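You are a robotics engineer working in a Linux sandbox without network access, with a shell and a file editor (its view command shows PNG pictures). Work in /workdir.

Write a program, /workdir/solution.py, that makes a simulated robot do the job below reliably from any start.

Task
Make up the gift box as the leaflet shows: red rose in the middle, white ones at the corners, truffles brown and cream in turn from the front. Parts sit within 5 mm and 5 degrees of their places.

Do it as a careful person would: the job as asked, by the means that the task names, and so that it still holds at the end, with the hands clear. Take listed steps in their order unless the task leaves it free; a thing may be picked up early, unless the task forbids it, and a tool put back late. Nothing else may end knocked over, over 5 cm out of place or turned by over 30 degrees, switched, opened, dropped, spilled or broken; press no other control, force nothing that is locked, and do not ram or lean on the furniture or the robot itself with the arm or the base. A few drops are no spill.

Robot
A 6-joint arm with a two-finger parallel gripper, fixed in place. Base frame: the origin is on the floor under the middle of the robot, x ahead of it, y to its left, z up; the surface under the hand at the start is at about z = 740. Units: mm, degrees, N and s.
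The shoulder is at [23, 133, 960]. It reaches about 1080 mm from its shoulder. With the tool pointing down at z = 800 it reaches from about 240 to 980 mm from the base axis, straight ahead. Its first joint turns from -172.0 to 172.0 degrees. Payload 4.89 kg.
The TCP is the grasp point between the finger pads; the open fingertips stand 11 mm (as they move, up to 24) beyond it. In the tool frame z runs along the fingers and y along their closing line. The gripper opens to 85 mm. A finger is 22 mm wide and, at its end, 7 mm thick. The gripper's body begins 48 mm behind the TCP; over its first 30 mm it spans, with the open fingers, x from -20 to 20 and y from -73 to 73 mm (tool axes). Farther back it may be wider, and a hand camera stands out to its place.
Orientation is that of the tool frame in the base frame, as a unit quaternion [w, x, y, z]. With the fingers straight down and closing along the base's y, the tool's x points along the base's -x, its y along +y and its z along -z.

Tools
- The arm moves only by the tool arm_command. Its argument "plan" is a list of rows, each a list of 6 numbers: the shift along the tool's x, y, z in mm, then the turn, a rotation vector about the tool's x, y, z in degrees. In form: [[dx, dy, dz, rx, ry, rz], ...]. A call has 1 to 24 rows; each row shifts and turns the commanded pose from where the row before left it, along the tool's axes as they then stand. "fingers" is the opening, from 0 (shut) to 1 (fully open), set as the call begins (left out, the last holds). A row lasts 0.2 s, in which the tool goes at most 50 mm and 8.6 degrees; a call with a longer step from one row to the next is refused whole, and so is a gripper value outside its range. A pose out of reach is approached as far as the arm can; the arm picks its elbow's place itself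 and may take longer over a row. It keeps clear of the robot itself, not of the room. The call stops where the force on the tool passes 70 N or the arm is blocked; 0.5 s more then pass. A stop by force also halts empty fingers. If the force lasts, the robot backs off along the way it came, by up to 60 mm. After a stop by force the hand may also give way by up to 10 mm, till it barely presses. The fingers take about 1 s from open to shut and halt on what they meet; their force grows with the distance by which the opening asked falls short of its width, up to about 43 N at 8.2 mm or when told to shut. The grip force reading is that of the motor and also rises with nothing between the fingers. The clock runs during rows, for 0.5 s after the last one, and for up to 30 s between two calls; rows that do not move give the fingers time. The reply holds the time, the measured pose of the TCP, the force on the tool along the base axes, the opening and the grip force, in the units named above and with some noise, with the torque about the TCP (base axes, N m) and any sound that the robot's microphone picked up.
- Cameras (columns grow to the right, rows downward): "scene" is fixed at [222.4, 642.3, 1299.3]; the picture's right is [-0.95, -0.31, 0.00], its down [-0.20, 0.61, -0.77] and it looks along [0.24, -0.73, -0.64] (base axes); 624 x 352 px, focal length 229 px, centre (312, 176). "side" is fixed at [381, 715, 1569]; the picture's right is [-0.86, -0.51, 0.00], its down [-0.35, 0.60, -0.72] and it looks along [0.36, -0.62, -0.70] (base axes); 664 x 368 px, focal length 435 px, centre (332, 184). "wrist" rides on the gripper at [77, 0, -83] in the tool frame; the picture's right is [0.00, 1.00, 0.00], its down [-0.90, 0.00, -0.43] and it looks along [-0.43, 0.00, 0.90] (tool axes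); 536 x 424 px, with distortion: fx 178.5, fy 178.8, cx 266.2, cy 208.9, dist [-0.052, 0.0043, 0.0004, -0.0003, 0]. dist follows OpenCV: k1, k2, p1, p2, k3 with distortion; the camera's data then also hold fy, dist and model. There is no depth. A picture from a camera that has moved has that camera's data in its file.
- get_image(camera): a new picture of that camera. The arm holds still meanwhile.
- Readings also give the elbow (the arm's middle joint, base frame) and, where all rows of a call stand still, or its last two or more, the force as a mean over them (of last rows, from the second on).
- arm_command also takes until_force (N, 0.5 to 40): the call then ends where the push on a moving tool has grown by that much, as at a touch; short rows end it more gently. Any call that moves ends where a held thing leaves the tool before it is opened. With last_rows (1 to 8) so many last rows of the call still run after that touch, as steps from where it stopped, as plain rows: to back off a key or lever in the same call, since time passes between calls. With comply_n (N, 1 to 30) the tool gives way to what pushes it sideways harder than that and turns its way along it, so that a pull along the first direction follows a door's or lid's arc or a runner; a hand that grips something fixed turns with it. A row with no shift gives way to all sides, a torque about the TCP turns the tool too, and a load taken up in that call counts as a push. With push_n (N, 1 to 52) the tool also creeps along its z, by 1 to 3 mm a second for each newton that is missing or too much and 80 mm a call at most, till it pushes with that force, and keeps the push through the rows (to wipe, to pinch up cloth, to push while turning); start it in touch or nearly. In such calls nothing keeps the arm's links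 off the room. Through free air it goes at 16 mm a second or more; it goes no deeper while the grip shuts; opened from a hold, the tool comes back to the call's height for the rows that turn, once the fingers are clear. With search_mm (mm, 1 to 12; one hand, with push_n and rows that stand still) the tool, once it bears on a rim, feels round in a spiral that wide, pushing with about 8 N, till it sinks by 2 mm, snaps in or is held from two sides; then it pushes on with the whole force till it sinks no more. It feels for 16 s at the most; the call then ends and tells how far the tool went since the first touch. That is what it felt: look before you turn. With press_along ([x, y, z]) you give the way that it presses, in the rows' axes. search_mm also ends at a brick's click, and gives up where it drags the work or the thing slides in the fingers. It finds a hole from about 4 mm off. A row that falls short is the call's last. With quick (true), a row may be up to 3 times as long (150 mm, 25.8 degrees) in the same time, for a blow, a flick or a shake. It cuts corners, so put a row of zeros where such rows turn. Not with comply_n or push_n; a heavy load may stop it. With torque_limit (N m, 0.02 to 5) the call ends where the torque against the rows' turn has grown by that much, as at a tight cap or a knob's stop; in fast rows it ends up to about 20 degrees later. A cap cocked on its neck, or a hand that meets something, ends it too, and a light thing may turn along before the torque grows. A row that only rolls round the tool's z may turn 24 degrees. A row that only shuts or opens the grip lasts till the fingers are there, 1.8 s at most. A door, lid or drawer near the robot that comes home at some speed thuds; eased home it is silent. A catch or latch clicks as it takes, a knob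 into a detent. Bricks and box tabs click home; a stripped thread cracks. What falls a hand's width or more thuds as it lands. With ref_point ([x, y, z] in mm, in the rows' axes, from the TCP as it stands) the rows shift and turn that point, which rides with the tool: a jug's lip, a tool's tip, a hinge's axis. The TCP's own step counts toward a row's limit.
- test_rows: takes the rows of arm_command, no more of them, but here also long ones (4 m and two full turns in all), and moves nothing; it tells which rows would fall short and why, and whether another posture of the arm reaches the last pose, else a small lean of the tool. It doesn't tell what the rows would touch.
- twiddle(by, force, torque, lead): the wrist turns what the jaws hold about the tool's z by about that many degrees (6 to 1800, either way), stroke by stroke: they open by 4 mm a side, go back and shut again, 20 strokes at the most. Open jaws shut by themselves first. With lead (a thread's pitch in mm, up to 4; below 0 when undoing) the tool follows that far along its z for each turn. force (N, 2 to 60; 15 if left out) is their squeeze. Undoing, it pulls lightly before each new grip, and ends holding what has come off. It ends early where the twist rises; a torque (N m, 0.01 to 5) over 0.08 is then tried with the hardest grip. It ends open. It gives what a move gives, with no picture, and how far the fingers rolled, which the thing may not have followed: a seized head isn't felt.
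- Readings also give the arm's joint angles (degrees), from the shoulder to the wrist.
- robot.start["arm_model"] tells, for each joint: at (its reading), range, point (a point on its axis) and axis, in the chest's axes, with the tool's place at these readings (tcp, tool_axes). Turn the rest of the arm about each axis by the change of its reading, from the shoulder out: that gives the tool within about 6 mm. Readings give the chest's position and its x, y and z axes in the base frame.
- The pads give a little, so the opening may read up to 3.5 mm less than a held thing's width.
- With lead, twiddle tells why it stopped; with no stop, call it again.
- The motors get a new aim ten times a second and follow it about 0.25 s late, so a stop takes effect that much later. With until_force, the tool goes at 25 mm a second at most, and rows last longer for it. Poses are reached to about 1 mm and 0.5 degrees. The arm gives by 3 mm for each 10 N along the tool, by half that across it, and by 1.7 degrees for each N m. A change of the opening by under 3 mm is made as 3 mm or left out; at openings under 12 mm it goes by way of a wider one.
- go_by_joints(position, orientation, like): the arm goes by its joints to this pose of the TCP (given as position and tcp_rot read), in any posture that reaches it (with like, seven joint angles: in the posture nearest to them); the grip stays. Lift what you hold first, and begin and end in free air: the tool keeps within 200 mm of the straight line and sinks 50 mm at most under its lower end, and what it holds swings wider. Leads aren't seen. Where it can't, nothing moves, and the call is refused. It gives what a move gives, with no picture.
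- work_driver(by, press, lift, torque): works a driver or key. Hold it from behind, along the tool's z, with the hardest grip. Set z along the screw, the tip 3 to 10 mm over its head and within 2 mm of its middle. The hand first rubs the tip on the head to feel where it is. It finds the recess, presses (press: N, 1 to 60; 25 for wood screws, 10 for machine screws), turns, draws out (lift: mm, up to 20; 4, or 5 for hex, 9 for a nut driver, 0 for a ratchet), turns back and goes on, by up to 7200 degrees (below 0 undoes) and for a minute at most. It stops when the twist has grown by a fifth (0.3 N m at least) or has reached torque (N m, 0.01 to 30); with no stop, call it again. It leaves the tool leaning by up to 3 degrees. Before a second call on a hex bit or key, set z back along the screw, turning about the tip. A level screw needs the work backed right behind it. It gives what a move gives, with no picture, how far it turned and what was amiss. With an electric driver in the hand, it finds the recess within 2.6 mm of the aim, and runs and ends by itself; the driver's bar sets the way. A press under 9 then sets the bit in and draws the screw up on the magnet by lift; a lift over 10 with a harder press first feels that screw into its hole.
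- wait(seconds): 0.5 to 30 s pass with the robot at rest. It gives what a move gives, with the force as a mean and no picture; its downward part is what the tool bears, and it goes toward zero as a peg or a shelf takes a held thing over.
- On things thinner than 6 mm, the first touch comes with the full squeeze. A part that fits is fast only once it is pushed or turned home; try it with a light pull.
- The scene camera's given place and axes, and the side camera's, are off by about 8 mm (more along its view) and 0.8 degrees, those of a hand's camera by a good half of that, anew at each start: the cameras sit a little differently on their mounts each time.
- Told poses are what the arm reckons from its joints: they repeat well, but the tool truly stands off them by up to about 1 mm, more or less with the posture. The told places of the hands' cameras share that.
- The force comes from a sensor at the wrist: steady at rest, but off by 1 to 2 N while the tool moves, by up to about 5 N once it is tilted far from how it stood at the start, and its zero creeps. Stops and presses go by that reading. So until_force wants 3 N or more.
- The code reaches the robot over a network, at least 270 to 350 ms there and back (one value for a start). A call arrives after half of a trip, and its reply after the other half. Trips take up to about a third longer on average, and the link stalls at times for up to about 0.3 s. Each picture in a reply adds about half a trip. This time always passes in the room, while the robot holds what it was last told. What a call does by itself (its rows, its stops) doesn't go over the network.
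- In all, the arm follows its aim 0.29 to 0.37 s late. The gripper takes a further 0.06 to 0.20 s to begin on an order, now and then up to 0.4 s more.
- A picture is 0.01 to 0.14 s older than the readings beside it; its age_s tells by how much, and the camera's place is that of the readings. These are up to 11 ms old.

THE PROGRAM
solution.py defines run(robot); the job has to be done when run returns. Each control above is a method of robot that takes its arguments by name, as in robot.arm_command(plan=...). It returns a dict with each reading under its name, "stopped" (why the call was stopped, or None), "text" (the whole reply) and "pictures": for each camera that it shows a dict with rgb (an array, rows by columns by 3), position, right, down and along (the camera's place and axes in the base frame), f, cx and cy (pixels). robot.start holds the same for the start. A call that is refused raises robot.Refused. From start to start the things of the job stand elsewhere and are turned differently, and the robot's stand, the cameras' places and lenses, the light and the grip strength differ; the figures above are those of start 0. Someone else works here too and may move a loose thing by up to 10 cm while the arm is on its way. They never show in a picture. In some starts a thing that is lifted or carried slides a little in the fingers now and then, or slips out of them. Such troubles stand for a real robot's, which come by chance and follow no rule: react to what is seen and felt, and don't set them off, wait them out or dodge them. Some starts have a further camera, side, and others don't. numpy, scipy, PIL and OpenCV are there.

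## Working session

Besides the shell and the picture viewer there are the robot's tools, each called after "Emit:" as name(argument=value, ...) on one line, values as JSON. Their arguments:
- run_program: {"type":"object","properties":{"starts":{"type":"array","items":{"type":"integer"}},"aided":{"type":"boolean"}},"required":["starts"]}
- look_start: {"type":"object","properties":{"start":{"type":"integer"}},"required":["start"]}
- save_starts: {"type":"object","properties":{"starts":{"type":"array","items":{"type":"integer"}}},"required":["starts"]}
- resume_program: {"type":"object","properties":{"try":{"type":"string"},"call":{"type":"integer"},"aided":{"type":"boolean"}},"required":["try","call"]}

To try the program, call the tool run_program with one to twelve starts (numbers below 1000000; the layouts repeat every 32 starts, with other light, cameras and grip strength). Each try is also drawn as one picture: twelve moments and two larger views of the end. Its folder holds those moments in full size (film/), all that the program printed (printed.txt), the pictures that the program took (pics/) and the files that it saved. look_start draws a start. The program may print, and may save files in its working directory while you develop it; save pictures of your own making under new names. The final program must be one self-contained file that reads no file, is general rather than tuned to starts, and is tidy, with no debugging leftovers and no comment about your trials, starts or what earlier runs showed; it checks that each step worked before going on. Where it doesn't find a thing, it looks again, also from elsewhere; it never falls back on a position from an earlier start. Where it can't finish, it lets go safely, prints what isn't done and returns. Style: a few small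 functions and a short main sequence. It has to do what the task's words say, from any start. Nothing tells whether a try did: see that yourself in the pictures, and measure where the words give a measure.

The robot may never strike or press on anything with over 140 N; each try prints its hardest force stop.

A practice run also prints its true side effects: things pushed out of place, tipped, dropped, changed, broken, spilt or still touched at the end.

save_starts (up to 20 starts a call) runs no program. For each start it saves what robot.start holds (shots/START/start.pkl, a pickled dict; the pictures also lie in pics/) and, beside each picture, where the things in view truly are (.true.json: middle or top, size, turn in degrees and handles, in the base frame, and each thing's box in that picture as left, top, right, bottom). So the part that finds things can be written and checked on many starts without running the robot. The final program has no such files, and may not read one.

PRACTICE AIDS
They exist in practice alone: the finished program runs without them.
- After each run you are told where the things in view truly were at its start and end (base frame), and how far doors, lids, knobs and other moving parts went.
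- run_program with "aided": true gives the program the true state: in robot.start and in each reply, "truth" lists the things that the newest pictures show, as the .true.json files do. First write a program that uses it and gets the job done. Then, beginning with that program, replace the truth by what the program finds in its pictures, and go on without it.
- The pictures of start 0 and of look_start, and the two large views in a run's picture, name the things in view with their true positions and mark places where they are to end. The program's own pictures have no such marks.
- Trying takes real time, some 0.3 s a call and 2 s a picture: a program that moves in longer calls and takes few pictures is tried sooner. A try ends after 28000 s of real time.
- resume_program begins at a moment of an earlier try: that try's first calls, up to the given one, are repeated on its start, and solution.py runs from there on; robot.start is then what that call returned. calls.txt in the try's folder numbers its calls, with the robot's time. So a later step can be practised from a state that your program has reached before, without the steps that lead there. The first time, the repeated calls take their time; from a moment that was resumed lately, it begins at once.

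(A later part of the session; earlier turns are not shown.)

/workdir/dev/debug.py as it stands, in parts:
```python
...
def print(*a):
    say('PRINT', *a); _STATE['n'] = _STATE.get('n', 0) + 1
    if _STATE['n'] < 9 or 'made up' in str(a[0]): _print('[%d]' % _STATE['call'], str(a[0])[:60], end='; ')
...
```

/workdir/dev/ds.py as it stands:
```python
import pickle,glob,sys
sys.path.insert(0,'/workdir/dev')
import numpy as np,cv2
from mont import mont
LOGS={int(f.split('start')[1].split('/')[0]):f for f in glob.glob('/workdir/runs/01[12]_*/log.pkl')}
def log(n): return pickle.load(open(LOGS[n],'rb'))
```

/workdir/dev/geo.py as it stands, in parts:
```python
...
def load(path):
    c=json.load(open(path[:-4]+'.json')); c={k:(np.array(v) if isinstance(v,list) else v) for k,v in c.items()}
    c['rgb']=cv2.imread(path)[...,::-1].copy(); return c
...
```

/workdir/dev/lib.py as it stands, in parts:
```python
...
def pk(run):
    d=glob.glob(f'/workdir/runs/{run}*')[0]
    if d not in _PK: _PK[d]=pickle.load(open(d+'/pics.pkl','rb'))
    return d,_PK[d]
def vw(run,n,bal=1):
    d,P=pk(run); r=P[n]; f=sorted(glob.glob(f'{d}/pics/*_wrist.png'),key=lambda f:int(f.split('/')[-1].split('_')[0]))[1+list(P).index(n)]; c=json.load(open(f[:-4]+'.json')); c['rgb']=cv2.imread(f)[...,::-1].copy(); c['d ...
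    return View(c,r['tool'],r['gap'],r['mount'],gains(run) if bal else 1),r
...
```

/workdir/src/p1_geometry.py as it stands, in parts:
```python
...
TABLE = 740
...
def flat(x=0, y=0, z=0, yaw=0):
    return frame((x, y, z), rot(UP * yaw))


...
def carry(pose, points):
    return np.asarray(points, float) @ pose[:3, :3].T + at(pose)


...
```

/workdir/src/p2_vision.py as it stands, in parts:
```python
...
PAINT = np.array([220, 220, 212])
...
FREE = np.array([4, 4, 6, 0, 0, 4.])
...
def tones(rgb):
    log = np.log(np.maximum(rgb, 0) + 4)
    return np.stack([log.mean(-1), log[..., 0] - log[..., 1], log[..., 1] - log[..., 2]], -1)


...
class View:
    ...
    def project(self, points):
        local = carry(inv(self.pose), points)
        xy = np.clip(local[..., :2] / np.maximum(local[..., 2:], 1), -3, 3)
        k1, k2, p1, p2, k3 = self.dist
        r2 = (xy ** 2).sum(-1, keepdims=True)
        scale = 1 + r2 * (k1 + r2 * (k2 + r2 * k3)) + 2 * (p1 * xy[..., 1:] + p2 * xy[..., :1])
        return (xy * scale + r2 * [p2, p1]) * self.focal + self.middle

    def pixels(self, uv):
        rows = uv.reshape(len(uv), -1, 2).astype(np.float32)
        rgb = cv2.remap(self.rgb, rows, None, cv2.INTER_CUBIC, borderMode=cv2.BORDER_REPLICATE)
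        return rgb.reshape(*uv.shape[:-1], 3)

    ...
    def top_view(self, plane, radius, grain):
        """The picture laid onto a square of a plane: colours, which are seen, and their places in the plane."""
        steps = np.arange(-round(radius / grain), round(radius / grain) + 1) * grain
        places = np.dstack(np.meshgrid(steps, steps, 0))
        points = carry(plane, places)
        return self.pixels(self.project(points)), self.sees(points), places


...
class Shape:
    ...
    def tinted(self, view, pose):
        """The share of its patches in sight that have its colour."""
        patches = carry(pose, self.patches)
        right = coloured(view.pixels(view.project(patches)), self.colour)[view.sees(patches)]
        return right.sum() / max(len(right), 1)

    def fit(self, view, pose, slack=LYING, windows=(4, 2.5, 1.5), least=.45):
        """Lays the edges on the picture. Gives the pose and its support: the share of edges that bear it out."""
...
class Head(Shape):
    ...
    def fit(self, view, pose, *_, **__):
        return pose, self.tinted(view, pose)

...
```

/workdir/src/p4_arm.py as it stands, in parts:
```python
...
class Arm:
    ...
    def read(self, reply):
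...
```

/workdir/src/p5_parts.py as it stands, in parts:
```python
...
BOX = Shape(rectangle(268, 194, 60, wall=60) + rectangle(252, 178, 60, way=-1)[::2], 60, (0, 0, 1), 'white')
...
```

Emit:
run_program(starts=[297,298,299,300,301,302,303,304,305,306,307,308])

```text
start 297: the program ran to its end; ended at 81 s after 21 calls; force stops 0; side effects: none; picture: runs/054_start297/film.png
truly, at the start (base frame, mm): wooden gift box middle [749.0, -88.0, 770.0], turned -91.0 degrees; plywood divider middle [604.0, -75.0, 771.0], turned 14.0 degrees; plastic liner middle [670.0, -354.0, 758.0], turned -92.0 degrees; foam bar middle [856.0, -289.0, 762.0], turned 3.0 degrees; foam bar middle [960.0, -422.0, 762.0], turned 23.0 degrees; foam bar middle [870.0, -586.0, 762.0], turned 107.0 degrees; short rose middle [758.0, 277.0, 795.0], turned -75.0 degrees; short rose middle [831.0, 299.0, 795.0], turned -35.0 degrees; short rose middle [725.0, 112.0, 795.0], turned 5.0 degrees; short rose middle [796.0, 132.0, 795.0], turned 45.0 degrees; short rose middle [873.0, 150.0, 795.0], turned 85.0 degrees; short rose middle [682.0, 256.0, 795.0], turned 125.0 degrees; short rose middle [849.0, 224.0, 795.0], turned 165.0 degrees; short rose middle [704.0, 183.0, 795.0], turned -155.0 degrees; short rose middle [777.0, 203.0, 795.0], turned -115.0 degrees; truffle insert middle [693.0, -583.0, 765.0], turned 79.0 degrees
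truly, at the end (base frame, mm): wooden gift box middle [749.0, -88.0, 770.0], turned -91.0 degrees; plywood divider middle [604.0, -75.0, 771.0], turned 14.0 degrees; plastic liner middle [670.0, -354.0, 758.0], turned -92.0 degrees; foam bar middle [856.0, -289.0, 762.0], turned 3.0 degrees; foam bar middle [960.0, -422.0, 762.0], turned 23.0 degrees; foam bar middle [870.0, -586.0, 762.0], turned 107.0 degrees; short rose middle [758.0, 277.0, 795.0], turned -75.0 degrees; short rose middle [831.0, 299.0, 795.0], turned -35.0 degrees; short rose middle [725.0, 112.0, 795.0], turned 5.0 degrees; short rose middle [796.0, 132.0, 795.0], turned 45.0 degrees; short rose middle [873.0, 150.0, 795.0], turned 85.0 degrees; short rose middle [682.0, 256.0, 795.0], turned 125.0 degrees; short rose middle [849.0, 224.0, 795.0], turned 165.0 degrees; short rose middle [704.0, 183.0, 795.0], turned -155.0 degrees; short rose middle [777.0, 203.0, 795.0], turned -115.0 degrees; truffle insert middle [693.0, -583.0, 765.0], turned 79.0 degrees
[20] Stopped, because the box is not in sight. Not done:;

start 298: the program ran to its end; ended at 1220 s after 563 calls; force stops 0; side effects: none; picture: runs/054_start298/film.png
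truly, at the start (base frame, mm): wooden gift box middle [791.0, 48.0, 770.0], turned -88.0 degrees; plywood divider middle [622.0, 90.0, 771.0], turned 27.0 degrees; plastic liner middle [641.0, -218.0, 758.0], turned -90.0 degrees; foam bar middle [931.0, -136.0, 762.0], turned 3.0 degrees; foam bar middle [840.0, -235.0, 762.0], turned 8.0 degrees; foam bar middle [947.0, -413.0, 762.0], turned 40.0 degrees; short rose middle [755.0, 409.0, 795.0], turned -75.0 degrees; short rose middle [828.0, 431.0, 795.0], turned -35.0 degrees; short rose middle [722.0, 244.0, 795.0], turned 5.0 degrees; short rose middle [793.0, 264.0, 795.0], turned 45.0 degrees; short rose middle [869.0, 282.0, 795.0], turned 85.0 degrees; short rose middle [679.0, 388.0, 795.0], turned 125.0 degrees; short rose middle [846.0, 356.0, 795.0], turned 165.0 degrees; short rose middle [701.0, 315.0, 795.0], turned -155.0 degrees; short rose middle [774.0, 335.0, 795.0], turned -115.0 degrees; truffle insert middle [700.0, -457.0, 765.0], turned -12.0 degrees
truly, at the end (base frame, mm): wooden gift box middle [791.0, 48.0, 770.0], turned -88.0 degrees; plywood divider middle [793.0, -8.0, 773.0], turned 93.0 degrees; plastic liner middle [791.0, 88.0, 766.0], turned -88.0 degrees; foam bar middle [845.0, 89.0, 774.0], turned -88.0 degrees; foam bar middle [736.0, 84.0, 774.0], turned 92.0 degrees; foam bar middle [791.0, 86.0, 774.0], turned 92.0 degrees; short rose middle [734.0, 141.0, 801.0], turned -30.0 degrees; short rose middle [734.0, 86.0, 801.0], turned -39.0 degrees; short rose middle [842.0, 146.0, 801.0], turned -25.0 degrees; short rose middle [794.0, 30.0, 801.0], turned -40.0 degrees; short rose middle [793.0, 87.0, 801.0], turned 141.0 degrees; short rose middle [790.0,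 141.0, 801.0], turned 145.0 degrees; short rose middle [738.0, 27.0, 801.0], turned 149.0 degrees; short rose middle [846.0, 87.0, 801.0], turned 140.0 degrees; short rose middle [846.0, 34.0, 801.0], turned 152.0 degrees; truffle insert middle [796.0, -47.0, 773.0], turned -88.0 degrees
[563] The gift box is made up.;

start 299: the program ran to its end; ended at 1102 s after 530 calls; force stops 0; side effects: none; picture: runs/054_start299/film.png
truly, at the start (base frame, mm): wooden gift box middle [761.0, -65.0, 770.0], turned -90.0 degrees; plywood divider middle [623.0, -160.0, 771.0], turned 0.0 degrees; plastic liner middle [653.0, -369.0, 758.0], turned 9.0 degrees; foam bar middle [845.0, -270.0, 762.0], turned -1.0 degrees; foam bar middle [848.0, -367.0, 762.0], turned -2.0 degrees; foam bar middle [895.0, -516.0, 762.0], turned 66.0 degrees; short rose middle [753.0, 348.0, 795.0], turned -73.0 degrees; short rose middle [825.0, 372.0, 795.0], turned -33.0 degrees; short rose middle [724.0, 183.0, 795.0], turned 7.0 degrees; short rose middle [795.0, 205.0, 795.0], turned 47.0 degrees; short rose middle [871.0, 225.0, 795.0], turned 87.0 degrees; short rose middle [677.0, 326.0, 795.0], turned 127.0 degrees; short rose middle [845.0, 298.0, 795.0], turned 167.0 degrees; short rose middle [702.0, 253.0, 795.0], turned -153.0 degrees; short rose middle [774.0, 275.0, 795.0], turned -113.0 degrees; truffle insert middle [636.0, -560.0, 765.0], turned 106.0 degrees
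truly, at the end (base frame, mm): wooden gift box middle [761.0, -66.0, 770.0], turned -90.0 degrees; plywood divider middle [761.0, -121.0, 773.0], turned 90.0 degrees; plastic liner middle [762.0, -26.0, 766.0], turned 90.0 degrees; foam bar middle [707.0, -27.0, 774.0], turned -90.0 degrees; foam bar middle [817.0, -26.0, 774.0], turned 90.0 degrees; foam bar middle [762.0, -27.0, 774.0], turned 90.0 degrees; short rose middle [708.0, 29.0, 801.0], turned -30.0 degrees; short rose middle [705.0, -27.0, 801.0], turned -43.0 degrees; short rose middle [818.0, 31.0, 801.0], turned -28.0 degrees; short rose middle [760.0, -82.0, 801.0], turned -41.0 degrees; short rose middle [761.0, -28.0, 801.0], turned 139.0 degrees; short rose middle [763.0, 27.0, 801.0], turned 139.0 degrees; short rose middle [706.0, -84.0, 801.0], turned 147.0 degrees; short rose middle [818.0, -25.0, 801.0], turned 138.0 degrees; short rose middle [817.0, -83.0, 801.0], turned 146.0 degrees; truffle insert middle [761.0, -161.0, 773.0], turned -91.0 degrees
[530] The gift box is made up.;

start 300: the program ran to its end; ended at 1112 s after 535 calls; force stops 0; side effects: none; picture: runs/054_start300/film.png
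truly, at the start (base frame, mm): wooden gift box middle [720.0, -11.0, 770.0], turned -93.0 degrees; plywood divider middle [542.0, 92.0, 771.0], turned -2.0 degrees; plastic liner middle [578.0, -288.0, 758.0], turned -93.0 degrees; foam bar middle [809.0, -218.0, 762.0], turned -3.0 degrees; foam bar middle [794.0, -303.0, 762.0], turned -8.0 degrees; foam bar middle [780.0, -467.0, 762.0], turned -97.0 degrees; short rose middle [734.0, 353.0, 795.0], turned -92.0 degrees; short rose middle [810.0, 352.0, 795.0], turned -52.0 degrees; short rose middle [653.0, 206.0, 795.0], turned -12.0 degrees; short rose middle [727.0, 203.0, 795.0], turned 28.0 degrees; short rose middle [805.0, 197.0, 795.0], turned 68.0 degrees; short rose middle [655.0, 356.0, 795.0], turned 108.0 degrees; short rose middle [805.0, 275.0, 795.0], turned 148.0 degrees; short rose middle [654.0, 279.0, 795.0], turned -172.0 degrees; short rose middle [730.0, 276.0, 795.0], turned -132.0 degrees; truffle insert middle [623.0, -474.0, 765.0], turned 55.0 degrees
truly, at the end (base frame, mm): wooden gift box middle [720.0, -11.0, 770.0], turned -93.0 degrees; plywood divider middle [718.0, -68.0, 773.0], turned -93.0 degrees; plastic liner middle [722.0, 28.0, 766.0], turned -93.0 degrees; foam bar middle [666.0, 29.0, 774.0], turned -93.0 degrees; foam bar middle [776.0, 24.0, 774.0], turned 87.0 degrees; foam bar middle [721.0, 28.0, 774.0], turned -93.0 degrees; short rose middle [671.0, 85.0, 801.0], turned -35.0 degrees; short rose middle [664.0, 30.0, 801.0], turned -45.0 degrees; short rose middle [781.0, 80.0, 801.0], turned -32.0 degrees; short rose middle [719.0, -29.0, 801.0], turned -44.0 degrees; short rose middle [723.0, 28.0, 801.0], turned 133.0 degrees; short rose middle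 [724.0, 84.0, 801.0], turned 137.0 degrees; short rose middle [664.0, -28.0, 801.0], turned 148.0 degrees; short rose middle [779.0, 23.0, 801.0], turned 135.0 degrees; short rose middle [773.0, -32.0, 801.0], turned 144.0 degrees; truffle insert middle [715.0, -107.0, 773.0], turned -93.0 degrees
[52] liner: the liner is no longer there; [535] The gift box is made up.;

start 301: the program ran to its end; ended at 1996 s after 965 calls; force stops 0; side effects: none; picture: runs/054_start301/film.png
truly, at the start (base frame, mm): wooden gift box middle [736.0, -64.0, 770.0], turned -87.0 degrees; plywood divider middle [593.0, -73.0, 771.0], turned 6.0 degrees; plastic liner middle [589.0, -315.0, 758.0], turned -96.0 degrees; foam bar middle [789.0, -251.0, 762.0], turned -2.0 degrees; foam bar middle [794.0, -377.0, 762.0], turned -9.0 degrees; foam bar middle [900.0, -519.0, 762.0], turned -28.0 degrees; short rose middle [712.0, 328.0, 795.0], turned -82.0 degrees; short rose middle [787.0, 341.0, 795.0], turned -42.0 degrees; short rose middle [657.0, 170.0, 795.0], turned -2.0 degrees; short rose middle [731.0, 180.0, 795.0], turned 38.0 degrees; short rose middle [809.0, 188.0, 795.0], turned 78.0 degrees; short rose middle [634.0, 318.0, 795.0], turned 118.0 degrees; short rose middle [795.0, 264.0, 795.0], turned 158.0 degrees; short rose middle [646.0, 242.0, 795.0], turned -162.0 degrees; short rose middle [722.0, 253.0, 795.0], turned -122.0 degrees; truffle insert middle [670.0, -558.0, 765.0], turned 20.0 degrees
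truly, at the end (base frame, mm): wooden gift box middle [736.0, -64.0, 770.0], turned -87.0 degrees; plywood divider middle [739.0, -120.0, 773.0], turned 93.0 degrees; plastic liner middle [735.0, -25.0, 766.0], turned -87.0 degrees; foam bar middle [678.0, -30.0, 774.0], turned 93.0 degrees; foam bar middle [791.0, -22.0, 774.0], turned 93.0 degrees; foam bar middle [736.0, -26.0, 774.0], turned -87.0 degrees; short rose middle [708.0, 358.0, 786.0], turned -120.0 degrees; short rose middle [787.0, 341.0, 795.0], turned -42.0 degrees; short rose middle [788.0, 35.0, 801.0], turned -24.0 degrees; short rose middle [731.0, 180.0, 795.0], turned 38.0 degrees; short rose middle [739.0, -26.0, 801.0], turned 143.0 degrees; short rose middle [634.0, 318.0, 795.0], turned 118.0 degrees; short rose middle [674.0, 25.0, 801.0], turned 152.0 degrees; short rose middle [646.0, 242.0, 795.0], turned -162.0 degrees; short rose middle [794.0, -79.0, 801.0], turned 152.0 degrees; truffle insert middle [742.0, -159.0, 773.0], turned -87.0 degrees
[387] white rose: the part slipped out of the fingers; [493] white rose: the white rose does not go in; [512] white rose: the rose's stem is not in sight; [518] white rose: the rose's stem is not in sight; [524] white rose: the rose's stem is not in sight; [530] white rose: the rose's stem is not in sight; [590] white rose: the white rose does not go in; [650] white rose: the white rose does not go in;

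start 302: the program ran to its end; ended at 1193 s after 548 calls; force stops 0; side effects: none; picture: runs/054_start302/film.png
truly, at the start (base frame, mm): wooden gift box middle [784.0, -60.0, 770.0], turned -96.0 degrees; plywood divider middle [625.0, -57.0, 771.0], turned 15.0 degrees; plastic liner middle [637.0, -304.0, 758.0], turned -90.0 degrees; foam bar middle [851.0, -277.0, 762.0], turned -6.0 degrees; foam bar middle [856.0, -373.0, 762.0], turned 168.0 degrees; foam bar middle [895.0, -515.0, 762.0], turned 42.0 degrees; short rose middle [759.0, 329.0, 795.0], turned -63.0 degrees; short rose middle [826.0, 365.0, 795.0], turned -23.0 degrees; short rose middle [760.0, 161.0, 795.0], turned 17.0 degrees; short rose middle [826.0, 195.0, 795.0], turned 57.0 degrees; short rose middle [897.0, 228.0, 795.0], turned 97.0 degrees; short rose middle [689.0, 293.0, 795.0], turned 137.0 degrees; short rose middle [859.0, 295.0, 795.0], turned 177.0 degrees; short rose middle [726.0, 226.0, 795.0], turned -143.0 degrees; short rose middle [793.0, 260.0, 795.0], turned -103.0 degrees; truffle insert middle [638.0, -522.0, 765.0], turned -178.0 degrees
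truly, at the end (base frame, mm): wooden gift box middle [784.0, -60.0, 770.0], turned -96.0 degrees; plywood divider middle [778.0, -116.0, 773.0], turned 84.0 degrees; plastic liner middle [787.0, -21.0, 766.0], turned -96.0 degrees; foam bar middle [734.0, -16.0, 774.0], turned -96.0 degrees; foam bar middle [843.0, -28.0, 774.0], turned -96.0 degrees; foam bar middle [788.0, -22.0, 774.0], turned 84.0 degrees; short rose middle [838.0, -84.0, 801.0], turned -35.0 degrees; short rose middle [733.0, -14.0, 801.0], turned -46.0 degrees; short rose middle [850.0, 28.0, 801.0], turned -34.0 degrees; short rose middle [782.0, -79.0, 801.0], turned -47.0 degrees; short rose middle [790.0, -24.0, 801.0], turned 133.0 degrees; short rose middle [844.0, -28.0, 801.0], turned 134.0 degrees; short rose middle [727.0, -72.0, 801.0], turned 138.0 degrees; short rose middle [796.0, 31.0, 801.0], turned 132.0 degrees; short rose middle [742.0, 40.0, 801.0], turned -38.0 degrees; truffle insert middle [774.0, -155.0, 773.0], turned -96.0 degrees
[548] The gift box is made up.;

start 303: the program ran to its end; ended at 1127 s after 509 calls; force stops 0; side effects: none; picture: runs/054_start303/film.png
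truly, at the start (base frame, mm): wooden gift box middle [851.0, -13.0, 770.0], turned -87.0 degrees; plywood divider middle [677.0, 13.0, 771.0], turned 13.0 degrees; plastic liner middle [691.0, -285.0, 758.0], turned -98.0 degrees; foam bar middle [903.0, -200.0, 762.0], turned -2.0 degrees; foam bar middle [904.0, -283.0, 762.0], turned -4.0 degrees; foam bar middle [942.0, -503.0, 762.0], turned 91.0 degrees; short rose middle [834.0, 383.0, 795.0], turned -102.0 degrees; short rose middle [908.0, 369.0, 795.0], turned -62.0 degrees; short rose middle [729.0, 251.0, 795.0], turned -22.0 degrees; short rose middle [802.0, 237.0, 795.0], turned 18.0 degrees; short rose middle [878.0, 218.0, 795.0], turned 58.0 degrees; short rose middle [757.0, 399.0, 795.0], turned 98.0 degrees; short rose middle [890.0, 294.0, 795.0], turned 138.0 degrees; short rose middle [743.0, 324.0, 795.0], turned 178.0 degrees; short rose middle [817.0, 308.0, 795.0], turned -142.0 degrees; truffle insert middle [739.0, -495.0, 765.0], turned -154.0 degrees
truly, at the end (base frame, mm): wooden gift box middle [851.0, -13.0, 770.0], turned -87.0 degrees; plywood divider middle [854.0, -69.0, 773.0], turned 93.0 degrees; plastic liner middle [847.0, 26.0, 766.0], turned -87.0 degrees; foam bar middle [792.0, 22.0, 774.0], turned 93.0 degrees; foam bar middle [904.0, 28.0, 774.0], turned 93.0 degrees; foam bar middle [847.0, 24.0, 774.0], turned 93.0 degrees; short rose middle [788.0, 78.0, 801.0], turned 153.0 degrees; short rose middle [793.0, 22.0, 801.0], turned -42.0 degrees; short rose middle [901.0, 85.0, 801.0], turned -25.0 degrees; short rose middle [845.0, 80.0, 801.0], turned -38.0 degrees; short rose middle [846.0, 25.0, 801.0], turned -38.0 degrees; short rose middle [851.0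, -31.0, 801.0], turned 143.0 degrees; short rose middle [795.0, -35.0, 801.0], turned 154.0 degrees; short rose middle [905.0, 26.0, 801.0], turned 141.0 degrees; short rose middle [908.0, -29.0, 801.0], turned 150.0 degrees; truffle insert middle [856.0, -108.0, 773.0], turned -87.0 degrees
[509] The gift box is made up.;

start 304: the program ran to its end; ended at 1143 s after 552 calls; force stops 0; side effects: none; picture: runs/054_start304/film.png
truly, at the start (base frame, mm): wooden gift box middle [707.0, -40.0, 770.0], turned -92.0 degrees; plywood divider middle [541.0, -46.0, 771.0], turned -6.0 degrees; plastic liner middle [580.0, -346.0, 758.0], turned -91.0 degrees; foam bar middle [809.0, -260.0, 762.0], turned -12.0 degrees; foam bar middle [935.0, -369.0, 762.0], turned -166.0 degrees; foam bar middle [846.0, -549.0, 762.0], turned -177.0 degrees; short rose middle [748.0, 346.0, 795.0], turned -82.0 degrees; short rose middle [823.0, 358.0, 795.0], turned -42.0 degrees; short rose middle [693.0, 187.0, 795.0], turned -2.0 degrees; short rose middle [767.0, 198.0, 795.0], turned 38.0 degrees; short rose middle [845.0, 205.0, 795.0], turned 78.0 degrees; short rose middle [670.0, 336.0, 795.0], turned 118.0 degrees; short rose middle [831.0, 281.0, 795.0], turned 158.0 degrees; short rose middle [682.0, 260.0, 795.0], turned -162.0 degrees; short rose middle [758.0, 270.0, 795.0], turned -122.0 degrees; truffle insert middle [649.0, -574.0, 765.0], turned -25.0 degrees
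truly, at the end (base frame, mm): wooden gift box middle [707.0, -40.0, 770.0], turned -92.0 degrees; plywood divider middle [704.0, -96.0, 773.0], turned -92.0 degrees; plastic liner middle [708.0, -2.0, 766.0], turned -93.0 degrees; foam bar middle [654.0, 1.0, 774.0], turned -93.0 degrees; foam bar middle [764.0, -5.0, 774.0], turned -93.0 degrees; foam bar middle [709.0, -3.0, 774.0], turned -93.0 degrees; short rose middle [658.0, 57.0, 801.0], turned -33.0 degrees; short rose middle [653.0, 2.0, 801.0], turned -44.0 degrees; short rose middle [768.0, 50.0, 801.0], turned -33.0 degrees; short rose middle [703.0, -57.0, 801.0], turned -44.0 degrees; short rose middle [711.0, -3.0, 801.0], turned 137.0 degrees; short rose middle [714.0, 52.0, 801.0], turned 138.0 degrees; short rose middle [652.0, -56.0, 801.0], turned 150.0 degrees; short rose middle [765.0, -6.0, 801.0], turned 135.0 degrees; short rose middle [762.0, -62.0, 801.0], turned 145.0 degrees; truffle insert middle [703.0, -136.0, 773.0], turned -93.0 degrees
[552] The gift box is made up.;

start 305: the program ran to its end; ended at 1166 s after 550 calls; force stops 0; side effects: none; picture: runs/054_start305/film.png
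truly, at the start (base frame, mm): wooden gift box middle [746.0, 62.0, 770.0], turned -88.0 degrees; plywood divider middle [552.0, 17.0, 771.0], turned -11.0 degrees; plastic liner middle [600.0, -270.0, 758.0], turned -8.0 degrees; foam bar middle [794.0, -138.0, 762.0], turned 0.0 degrees; foam bar middle [856.0, -244.0, 762.0], turned -3.0 degrees; foam bar middle [900.0, -318.0, 762.0], turned 0.0 degrees; short rose middle [766.0, 441.0, 795.0], turned -99.0 degrees; short rose middle [841.0, 431.0, 795.0], turned -59.0 degrees; short rose middle [667.0, 305.0, 795.0], turned -19.0 degrees; short rose middle [740.0, 294.0, 795.0], turned 21.0 degrees; short rose middle [817.0, 278.0, 795.0], turned 61.0 degrees; short rose middle [688.0, 454.0, 795.0], turned 101.0 degrees; short rose middle [826.0, 355.0, 795.0], turned 141.0 degrees; short rose middle [678.0, 378.0, 795.0], turned -179.0 degrees; short rose middle [753.0, 366.0, 795.0], turned -139.0 degrees; truffle insert middle [736.0, -457.0, 765.0], turned 87.0 degrees
truly, at the end (base frame, mm): wooden gift box middle [746.0, 62.0, 770.0], turned -88.0 degrees; plywood divider middle [749.0, 6.0, 773.0], turned -88.0 degrees; plastic liner middle [744.0, 101.0, 766.0], turned 92.0 degrees; foam bar middle [690.0, 99.0, 774.0], turned 92.0 degrees; foam bar middle [800.0, 103.0, 774.0], turned 92.0 degrees; foam bar middle [745.0, 99.0, 774.0], turned 92.0 degrees; short rose middle [687.0, 154.0, 801.0], turned 151.0 degrees; short rose middle [691.0, 98.0, 801.0], turned -40.0 degrees; short rose middle [799.0, 160.0, 801.0], turned -24.0 degrees; short rose middle [741.0, 154.0, 801.0], turned -39.0 degrees; short rose middle [743.0, 99.0, 801.0], turned -40.0 degrees; short rose middle [748.0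, 42.0, 801.0], turned 143.0 degrees; short rose middle [692.0, 42.0, 801.0], turned 153.0 degrees; short rose middle [802.0, 101.0, 801.0], turned 141.0 degrees; short rose middle [802.0, 46.0, 801.0], turned 154.0 degrees; truffle insert middle [750.0, -33.0, 773.0], turned -88.0 degrees
[127] foam bar: the part slipped out of the fingers; [169] insert: the insert is no longer there; [550] The gift box is made up.;

start 306: the program ran to its end; ended at 1194 s after 571 calls; force stops 0; side effects: none; picture: runs/054_start306/film.png
truly, at the start (base frame, mm): wooden gift box middle [705.0, -51.0, 770.0], turned -83.0 degrees; plywood divider middle [546.0, -90.0, 771.0], turned 2.0 degrees; plastic liner middle [579.0, -359.0, 758.0], turned -2.0 degrees; foam bar middle [816.0, -267.0, 762.0], turned -3.0 degrees; foam bar middle [800.0, -345.0, 762.0], turned 0.0 degrees; foam bar middle [889.0, -501.0, 762.0], turned 113.0 degrees; short rose middle [699.0, 312.0, 795.0], turned -78.0 degrees; short rose middle [773.0, 330.0, 795.0], turned -38.0 degrees; short rose middle [657.0, 150.0, 795.0], turned 2.0 degrees; short rose middle [729.0, 166.0, 795.0], turned 42.0 degrees; short rose middle [807.0, 179.0, 795.0], turned 82.0 degrees; short rose middle [623.0, 296.0, 795.0], turned 122.0 degrees; short rose middle [787.0, 254.0, 795.0], turned 162.0 degrees; short rose middle [640.0, 222.0, 795.0], turned -158.0 degrees; short rose middle [715.0, 238.0, 795.0], turned -118.0 degrees; truffle insert middle [654.0, -581.0, 765.0], turned 145.0 degrees
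truly, at the end (base frame, mm): wooden gift box middle [705.0, -51.0, 770.0], turned -83.0 degrees; plywood divider middle [711.0, -107.0, 773.0], turned 97.0 degrees; plastic liner middle [702.0, -12.0, 766.0], turned 97.0 degrees; foam bar middle [646.0, -19.0, 774.0], turned 97.0 degrees; foam bar middle [755.0, -6.0, 774.0], turned 97.0 degrees; foam bar middle [700.0, -12.0, 774.0], turned 97.0 degrees; short rose middle [640.0, 37.0, 801.0], turned -24.0 degrees; short rose middle [644.0, -21.0, 801.0], turned -30.0 degrees; short rose middle [748.0, 50.0, 801.0], turned -21.0 degrees; short rose middle [708.0, -68.0, 801.0], turned -36.0 degrees; short rose middle [703.0, -12.0, 801.0], turned 148.0 degrees; short rose middle [695.0, 42.0, 801.0], turned 144.0 degrees; short rose middle [653.0, -76.0, 801.0], turned 155.0 degrees; short rose middle [757.0, -8.0, 801.0], turned 145.0 degrees; short rose middle [763.0, -63.0, 801.0], turned 155.0 degrees; truffle insert middle [716.0, -146.0, 773.0], turned -83.0 degrees
[571] The gift box is made up.;

start 307: the program ran to its end; ended at 1166 s after 533 calls; force stops 0; side effects: none; picture: runs/054_start307/film.png
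truly, at the start (base frame, mm): wooden gift box middle [754.0, 36.0, 770.0], turned -95.0 degrees; plywood divider middle [598.0, -46.0, 771.0], turned -11.0 degrees; plastic liner middle [647.0, -233.0, 758.0], turned -90.0 degrees; foam bar middle [874.0, -207.0, 762.0], turned -9.0 degrees; foam bar middle [871.0, -317.0, 762.0], turned 8.0 degrees; foam bar middle [811.0, -481.0, 762.0], turned 28.0 degrees; short rose middle [786.0, 401.0, 795.0], turned -93.0 degrees; short rose middle [862.0, 399.0, 795.0], turned -53.0 degrees; short rose middle [702.0, 256.0, 795.0], turned -13.0 degrees; short rose middle [776.0, 252.0, 795.0], turned 27.0 degrees; short rose middle [854.0, 245.0, 795.0], turned 67.0 degrees; short rose middle [707.0, 406.0, 795.0], turned 107.0 degrees; short rose middle [855.0, 322.0, 795.0], turned 147.0 degrees; short rose middle [705.0, 329.0, 795.0], turned -173.0 degrees; short rose middle [781.0, 325.0, 795.0], turned -133.0 degrees; truffle insert middle [633.0, -464.0, 765.0], turned -27.0 degrees
truly, at the end (base frame, mm): wooden gift box middle [754.0, 36.0, 770.0], turned -95.0 degrees; plywood divider middle [749.0, -20.0, 773.0], turned 85.0 degrees; plastic liner middle [757.0, 76.0, 766.0], turned -95.0 degrees; foam bar middle [702.0, 79.0, 774.0], turned -95.0 degrees; foam bar middle [812.0, 70.0, 774.0], turned 85.0 degrees; foam bar middle [757.0, 75.0, 774.0], turned 85.0 degrees; short rose middle [708.0, 135.0, 801.0], turned -36.0 degrees; short rose middle [700.0, 78.0, 801.0], turned -43.0 degrees; short rose middle [818.0, 127.0, 801.0], turned -33.0 degrees; short rose middle [753.0, 20.0, 801.0], turned -46.0 degrees; short rose middle [759.0, 76.0, 801.0], turned 136.0 degrees; short rose middle [763.0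, 131.0, 801.0], turned 135.0 degrees; short rose middle [697.0, 22.0, 801.0], turned 142.0 degrees; short rose middle [814.0, 68.0, 801.0], turned 132.0 degrees; short rose middle [809.0, 13.0, 801.0], turned 144.0 degrees; truffle insert middle [746.0, -59.0, 773.0], turned -95.0 degrees
[51] liner: the liner is no longer there; [143] insert: the part slipped out of the fingers; [533] The gift box is made up.;

start 308: the program ran to its end; ended at 1183 s after 536 calls; force stops 0; side effects: none; picture: runs/054_start308/film.png
truly, at the start (base frame, mm): wooden gift box middle [819.0, 4.0, 770.0], turned -88.0 degrees; plywood divider middle [654.0, 13.0, 771.0], turned 9.0 degrees; plastic liner middle [706.0, -247.0, 758.0], turned -82.0 degrees; foam bar middle [872.0, -248.0, 762.0], turned 76.0 degrees; foam bar middle [738.0, -496.0, 762.0], turned 6.0 degrees; foam bar middle [894.0, -446.0, 762.0], turned 101.0 degrees; short rose middle [848.0, 362.0, 795.0], turned -88.0 degrees; short rose middle [924.0, 366.0, 795.0], turned -49.0 degrees; short rose middle [776.0, 210.0, 795.0], turned -9.0 degrees; short rose middle [850.0, 212.0, 795.0], turned 31.0 degrees; short rose middle [929.0, 211.0, 795.0], turned 71.0 degrees; short rose middle [769.0, 360.0, 795.0], turned 111.0 degrees; short rose middle [923.0, 289.0, 795.0], turned 151.0 degrees; short rose middle [773.0, 284.0, 795.0], turned -169.0 degrees; short rose middle [849.0, 286.0, 795.0], turned -128.0 degrees; truffle insert middle [676.0, -414.0, 765.0], turned -91.0 degrees
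truly, at the end (base frame, mm): wooden gift box middle [819.0, 4.0, 770.0], turned -88.0 degrees; plywood divider middle [820.0, -52.0, 773.0], turned 92.0 degrees; plastic liner middle [818.0, 42.0, 766.0], turned -88.0 degrees; foam bar middle [873.0, 44.0, 774.0], turned 93.0 degrees; foam bar middle [763.0, 39.0, 774.0], turned 93.0 degrees; foam bar middle [817.0, 41.0, 774.0], turned 93.0 degrees; short rose middle [759.0, 96.0, 801.0], turned -30.0 degrees; short rose middle [763.0, 38.0, 801.0], turned -45.0 degrees; short rose middle [869.0, 100.0, 801.0], turned -24.0 degrees; short rose middle [818.0, -15.0, 801.0], turned -39.0 degrees; short rose middle [819.0, 41.0, 801.0], turned 145.0 degrees; short rose middle [816.0, 95.0, 801.0], turned 143.0 degrees; short rose middle [767.0, -18.0, 801.0], turned 153.0 degrees; short rose middle [874.0, 42.0, 801.0], turned 141.0 degrees; short rose middle [875.0, -13.0, 801.0], turned 150.0 degrees; truffle insert middle [823.0, -92.0, 773.0], turned -87.0 degrees
[536] The gift box is made up.;
```

```bash
cd /workdir; cut -c1-200 runs/054_start297/log.txt | head -20; cat > tmp/s2.py <<'E'
exec(open('dev/lib.py').read())
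d,P=pk('054_start297'); print(list(P))
ims=[]
for n in list(P)[:2]:
    v,r=vw('054_start297',n,0); ims.append(v.rgb[...,::-1].clip(0,255).astype(np.uint8))
    B=flat(749,-88,TABLE,-91)
    px=v.pixels(v.project(carry(B,BOX.patches))); print(np.median(px,axis=0), np.percentile(tones(px),[10,50,90],axis=0))
    print(BOX.fit(v,B,FREE), BOX.tinted(v,B))
cv2.imwrite('tmp/v.png',np.hstack(ims))
E
python3 tmp/s2.py
```

```text
[20 75s] PRINT Stopped, because the box is not in sight. Not done: divider, liner, foam bar, foam bar, foam bar, insert, brown truffle, cream truffle, brown truffle, cream truffle, card, red rose, whi
[21 81s] END real 155 s
[2, 4, 6, 8, 11, 13, 15, 17, 20]
[179.59 203.73 207.16] [[ 5.17 -0.13 -0.03]
 [ 5.3  -0.12 -0.01]
 [ 5.49 -0.02  0.08]]
(array([[ -0.01,   1.  ,   0.  , 739.89],
       [ -1.  ,  -0.01,   0.  , -87.71],
       [  0.  ,   0.  ,   1.  , 743.67],
       [  0.  ,   0.  ,   0.  ,   1.  ]]), np.float64(0.45614285714285707)) 0.30097087378640774
[54.86 63.19 68.63] [[ 4.19 -0.13 -0.08]
 [ 4.19 -0.13 -0.08]
 [ 4.19 -0.13 -0.08]]
(array([[ -0.02,   1.  ,   0.  , 749.  ],
       [ -1.  ,  -0.02,   0.  , -88.  ],
       [  0.  ,   0.  ,   1.  , 740.  ],
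       [  0.  ,   0.  ,   0.  ,   1.  ]]), np.float64(0.0)) 0.0
```

View /workdir/tmp/v.png

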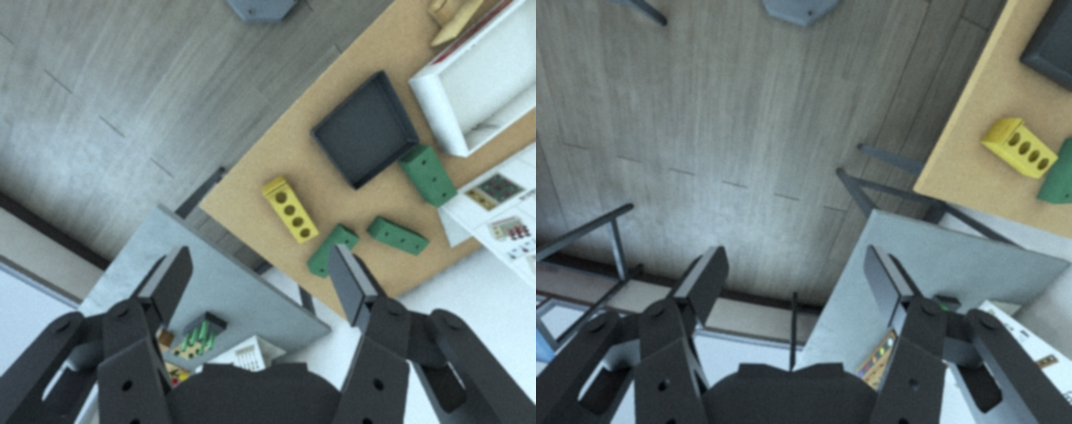

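```bash
cd /workdir && cat > tmp/s3.py <<'E'
exec(open('dev/lib.py').read())
T=[]
for d in sorted(glob.glob('runs/0[345]*')):
    try: P=pickle.load(open(d+'/pics.pkl','rb')); g=P[max(P)].get('gains')
    except Exception: continue
    if g is None or np.allclose(g,1): continue
    T.append(tones(PAINT/g**(1/1.2)))
T=np.unique(np.round(T,3),axis=0); print(len(T)); print(np.percentile(T,[0,5,50,95,100],axis=0), T.std(0))
E
python3 tmp/s3.py; awk '/INSTALL red/{f=1} f' runs/054_start301/log.txt | grep -v "fit \|see_built" | cut -c1-170 | head -75
```

```text
55
[[ 5.24 -0.04 -0.  ]
 [ 5.28 -0.03  0.  ]
 [ 5.4   0.    0.04]
 [ 5.51  0.05  0.08]
 [ 5.55  0.08  0.12]] [0.07 0.02 0.02]
[280 645s] INSTALL red rose
[282 650s]     search red [[(811.2 184.8 745.0 y-106.3) 1.00]]
[282 650s]   plan_grip red rose red(811.2 184.8 745.0 y-106.3)1.00 -> [(811.2 184.8 832.3 y75.7) (811.2 184.8 745.0 y-106.3)] 
[283 652s]    grip 52.0 -> 51.9 f0.0 F[0.1, 0.2, 0.4]
[289 668s]   enter (811.2 184.8 832.3 y75.7) 28 -> -0.65 
[290 670s]    grip 30.3 -> 34.5 f9.4 F[-0.6, 1.0, 0.9]
[291 671s] PUT red rose
[295 674s]   see_stem -> None [-1.  -3.9 87.3]
[301 692s]    STOP stopped in row 21: the force on the tool changed by as much   [737.1, -26.0, 837.6] [0.2, 0.5, 0.7] [-0.08, -0.02, 0.01] 33.9
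[301 692s]   enter (737.0 -28.0 836.4 y140.2 t2.7) 47 -> 1.37 
[302 694s]    grip 41.9 -> 42.0 f0.0 F[0.0, 0.6, 0.2]
[303 695s] INSPECT red rose
[305 697s] INSTALL white rose
[307 701s]     search white [[(720.6 245.2 745.0 y-134.4) 1.00] [(658.8 170.9 745.0 y-20.8) 1.00]]
[307 701s]   plan_grip white rose white(658.8 170.9 745.0 y-20.8)1.00 -> [(658.8 170.9 832.3 y166.2) (658.8 170.9 745.0 y-20.8)] 
[308 703s]    grip 52.0 -> 51.9 f0.1 F[-1.0, 1.1, -1.1]
[315 716s]   enter (658.8 170.9 832.3 y166.2) 28 -> 0.95 
[316 718s]    grip 30.7 -> 34.8 f8.1 F[-0.4, 0.4, 0.6]
[317 720s] PUT white rose
[321 723s]   see_stem -> None [-0.5 -5.5 87.3]
[329 742s]    STOP stopped in row 22: the force on the tool changed by as much   [786.3, 32.2, 839.5] [0.3, 0.8, 0.7] [-0.11, -0.06, -0.01] 34.8
[329 742s]   enter (788.4 30.8 836.5 y144.8 t3.6) 47 -> 3.17 
[330 743s]    grip 42.8 -> 42.9 f0.2 F[0.1, 0.8, -0.3]
[331 745s] INSPECT white rose
[333 747s] INSTALL white rose
[335 750s]     search white [[(715.5 322.6 745.0 y89.3) 1.00] [(723.4 249.0 745.0 y43.9) 1.00] [(790.4 259.4 745.0 y-31.5) 0.76]]
[335 750s]   plan_grip white rose white(723.4 249.0 745.0 y43.9)1.00 -> [(723.4 249.0 832.3 y-129.1) (723.4 249.0 745.0 y43.9)] 
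[336 752s]    grip 52.0 -> 51.6 f0.0 F[-0.3, 0.3, 0.4]
[343 767s]   enter (723.4 249.0 832.3 y-129.1) 28 -> -0.35 
[344 769s]    grip 30.7 -> 34.8 f8.2 F[0.8, 0.8, 1.5]
[345 770s] PUT white rose
[349 774s]   see_stem -> None [-3.   3.9 87.3]
[357 790s]    STOP stopped in row 6: the force on the tool changed by as much a  [793.1, -79.6, 880.0] [0.2, -0.2, 0.2] [-0.04, 0.05, 0.03] 34.5
[357 790s]   enter (794.2 -81.1 836.5 y144.8 t3.2) 47 -> 43.72 
[362 798s]   see_stem -> None [-3.  15.4 87.3]
[370 819s]   enter (794.8 -80.7 837.7 y144.5 t10.2) 47 -> -0.15 
[371 820s]    grip 41.9 -> 42.0 f0.0 F[-0.2, 0.2, -0.6]
[372 822s] INSPECT white rose
[374 824s] INSTALL white rose
[376 828s]     search white [[(714.7 326.3 745.0 y-95.5) 1.00] [(790.2 262.5 745.0 y143.4) 0.46]]
[376 828s]   plan_grip white rose white(714.7 326.3 745.0 y-95.5)1.00 -> [(714.7 326.3 832.3 y91.5) (714.7 326.3 745.0 y-95.5)] 
[377 830s]    grip 52.0 -> 51.9 f0.1 F[-0.1, 0.3, 0.0]
[384 844s]   enter (714.7 326.3 832.3 y91.5) 28 -> 0.87 
[385 846s]    grip 30.7 -> 34.5 f8.2 F[-0.4, 0.3, 1.0]
[386 847s]    STOP stopped in row 3: the held thing left the tool; the commande  [714.1, 327.8, 877.4] [0.3, 0.3, -0.2] [-0.02, 0.04, 0.0] 31.2
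[387 849s]    grip 26.2 -> 26.1 f0.1 F[0.3, 0.3, -0.4]
[387 849s] PRINT white rose: the part slipped out of the fingers
[389 852s]     search white [[(793.7 260.9 745.0 y-36.0) 1.00] [(720.8 321.6 745.0 y-88.7) 0.65]]
[389 852s]   plan_grip white rose white(793.7 260.9 745.0 y-36.0)1.00 -> [(793.7 260.9 832.3 y151.0) (793.7 260.9 745.0 y-36.0)] 
[390 854s]    grip 52.0 -> 51.9 f0.0 F[-0.2, 1.2, 0.2]
[395 865s]   enter (793.7 260.9 832.3 y151.0) 28 -> 0.27 
[396 867s]    grip 30.7 -> 34.8 f7.5 F[0.4, 1.0, -0.1]
[397 869s] PUT white rose
[401 872s]   see_stem -> None [-3.5  1.6 87.3]
[409 892s]    STOP stopped in row 22: the force on the tool changed by as much   [677.8, 24.9, 839.0] [0.7, 0.4, 0.4] [-0.05, 0.05, 0.0] 34.8
[409 892s]   enter (678.2 23.9 836.4 y145.4 t2.5) 47 -> 2.78 
[410 894s]    grip 42.8 -> 42.9 f0.1 F[0.3, 0.4, -0.1]
[411 895s] INSPECT white rose
[413 897s] INSTALL white rose
[423 920s]   survey [white rose pink rose pink rose] 740 9 -> None wood(598.4 -119.2 746.0 y5.6)0.58 wood(504.3 -322.6 746.0 y0.4)0.54 wood(565.4 -686.9 746.0 y89.9)0.69 
[425 928s]     search white [[(717.7 324.3 745.0 y-94.5) 1.00]]
[425 928s]   plan_grip white rose white(717.7 324.3 745.0 y-94.5)1.00 -> [(717.7 324.3 832.3 y92.5) (717.7 324.3 745.0 y-94.5)] 
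[426 931s]    grip 52.0 -> 51.6 f0.1 F[0.1, -0.6, -0.3]
[431 942s]   enter (717.7 324.3 832.3 y92.5) 28 -> -0.04 
[432 944s]    grip 30.7 -> 34.5 f8.1 F[-1.1, 1.1, 0.8]
[433 945s] PUT white rose
[437 948s]   see_stem -> None [ 3.  -6.3 87.3]
[442 962s]    STOP stopped in row 5: the force on the tool changed by as much a  [681.4, -86.0, 881.8] [-0.2, 1.1, 0.2] [-0.11, -0.04, 0.0] 34.5
[442 962s]   enter (681.5 -87.6 836.6 y145.3 t4.6) 47 -> 45.37 
[447 969s]   see_stem -> None [  2.  -13.3  87.3]
[455 987s]    STOP stopped in row 7: the force on the tool changed by as much a  [682.0, -85.2, 880.7] [1.1, 1.1, -0.8] [-0.12, 0.14, 0.0] 34.5
[455 987s]   enter (682.7 -87.7 837.4 y145.2 t8.8) 47 -> 43.52 
[460 994s]   see_stem -> None [ -0.5 -13.9  87.3]
[468 1012s]    STOP stopped in row 6: the force on the tool changed by as much a  [680.7, -87.1, 880.0] [0.0, 1.4, -1.3] [-0.13, -0.07, -0.02] 34.5
[468 1012s]   enter (681.2 -88.3 837.4 y145.2 t9.1) 47 -> 42.75 
```

```bash
cd /workdir && awk '/INSTALL red/{f=1} f' runs/054_start301/log.txt | grep -E "see_stem|enter|PRINT|PUT_BACK|grip 30" | cut -c1-130 | sed -n 28,75p; cat > tmp/s4.py <<'E'
exec(open('dev/lib.py').read())
R='054_start301'; d,P=pk(R); ks=list(P)
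ims=[]
for n in (321,349,362,401,437,447,460,473,486):
    n=min(ks,key=lambda k:abs(k-n)); i=ks.index(n); col=[]
    for k in (ks[i-1],n):
        v,r=vw(R,k); rgb,_,pl=v.top_view(v.tool@flat(z=87.3),40,.5); col.append(rgb[...,::-1].clip(0,255).astype(np.uint8))
    v,r=vw(R,ks[i+1]); h=r['held']
    rgb,_,pl=v.top_view(v.tool@flat(z=87.3),40,.5); col.append(rgb[...,::-1].clip(0,255).astype(np.uint8))
    im=np.ascontiguousarray(np.vstack(col))
    for j in range(3): cv2.drawMarker(im,(int(80+2*h[0,3]),int(80+2*h[1,3])+161*j),(0,0,255),0,5)
    ims.append(im)
cv2.imwrite('tmp/v.png',np.hstack(ims))
E
python3 tmp/s4.py
```

```text
[460 994s]   see_stem -> None [ -0.5 -13.9  87.3]
[468 1012s]   enter (681.2 -88.3 837.4 y145.2 t9.1) 47 -> 42.75 
[473 1019s]   see_stem -> None [ -2.  -13.6  87.3]
[479 1036s]   enter (682.3 -89.5 837.4 y145.2 t8.9) 47 -> 43.08 
[484 1043s]   see_stem -> None [ -3.  -13.4  87.3]
[492 1060s]   enter (682.1 -87.0 837.4 y145.2 t9.0) 47 -> 44.37 
[493 1062s] PRINT white rose: the white rose does not go in
[497 1068s]   see_stem -> None [ -5.  -24.8  87.3]
[505 1085s]   enter (681.7 -88.6 839.9 y145.5 t16.2) 47 -> 40.16 
[512 1095s] PRINT white rose: the rose's stem is not in sight
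[518 1101s] PRINT white rose: the rose's stem is not in sight
[524 1107s] PRINT white rose: the rose's stem is not in sight
[530 1113s] PRINT white rose: the rose's stem is not in sight
[536 1119s]   see_stem -> None [ -8.  -24.1  87.3]
[544 1137s]   enter (681.9 -88.5 839.9 y145.4 t16.2) 47 -> 39.83 
[549 1144s]   see_stem -> None [ -5.  -24.8  87.3]
[557 1162s]   enter (682.7 -88.7 839.9 y145.5 t16.2) 47 -> 39.46 
[562 1170s]   see_stem -> None [ -6.5 -24.5  87.3]
[567 1184s]   enter (681.1 -88.7 839.9 y145.4 t16.2) 47 -> 38.66 
[572 1191s]   see_stem -> None [ -8.5 -24.   87.3]
[578 1206s]   enter (681.7 -90.3 840.0 y145.4 t16.3) 47 -> 38.32 
[583 1214s]   see_stem -> None [ -8.5 -24.   87.3]
[589 1230s]   enter (681.9 -87.4 840.0 y145.4 t16.3) 47 -> 37.72 
[590 1231s] PRINT white rose: the white rose does not go in
[594 1237s]   see_stem -> None [ -8.  -24.1  87.3]
[602 1255s]   enter (681.4 -89.2 839.9 y145.3 t16.2) 47 -> 37.73 
[607 1262s]   see_stem -> None [ -7.  -24.4  87.3]
[615 1280s]   enter (682.5 -88.7 839.9 y145.4 t16.2) 47 -> 36.45 
[620 1288s]   see_stem -> None [ -6.5 -24.5  87.3]
[625 1302s]   enter (681.0 -88.9 839.9 y145.4 t16.2) 47 -> 36.26 
[630 1310s]   see_stem -> None [ -6.5 -24.5  87.3]
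[637 1327s]   enter (681.7 -90.0 839.9 y145.4 t16.2) 47 -> 36.46 
[642 1334s]   see_stem -> None [ -5.  -24.8  87.3]
[649 1353s]   enter (681.8 -87.3 839.9 y145.4 t16.2) 47 -> 36.66 
[650 1354s] PRINT white rose: the white rose does not go in
[654 1360s]   see_stem -> None [ -4.  -25.1  87.3]
[662 1378s]   enter (682.0 -88.6 839.9 y145.3 t16.2) 47 -> 35.24 
[667 1386s]   see_stem -> None [ -2.5 -25.4  87.3]
[673 1401s]   enter (682.2 -88.5 840.0 y145.3 t16.3) 47 -> 36.70 
[678 1409s]   see_stem -> None [ -4.  -25.1  87.3]
[686 1427s]   enter (680.6 -88.7 839.9 y145.3 t16.2) 47 -> 36.24 
[691 1435s]   see_stem -> None [ -2.5 -25.4  87.3]
[698 1451s]   enter (681.7 -90.2 840.0 y145.3 t16.3) 47 -> 36.30 
[703 1459s]   see_stem -> None [ -3.  -25.3  87.3]
[711 1477s]   enter (681.6 -87.5 840.0 y145.3 t16.3) 47 -> 37.22 
[712 1478s] PRINT white rose: the white rose does not go in
[716 1485s]   see_stem -> None [ -2.5 -25.4  87.3]
[724 1502s]   enter (681.8 -88.7 840.0 y145.3 t16.3) 47 -> 37.20 
```

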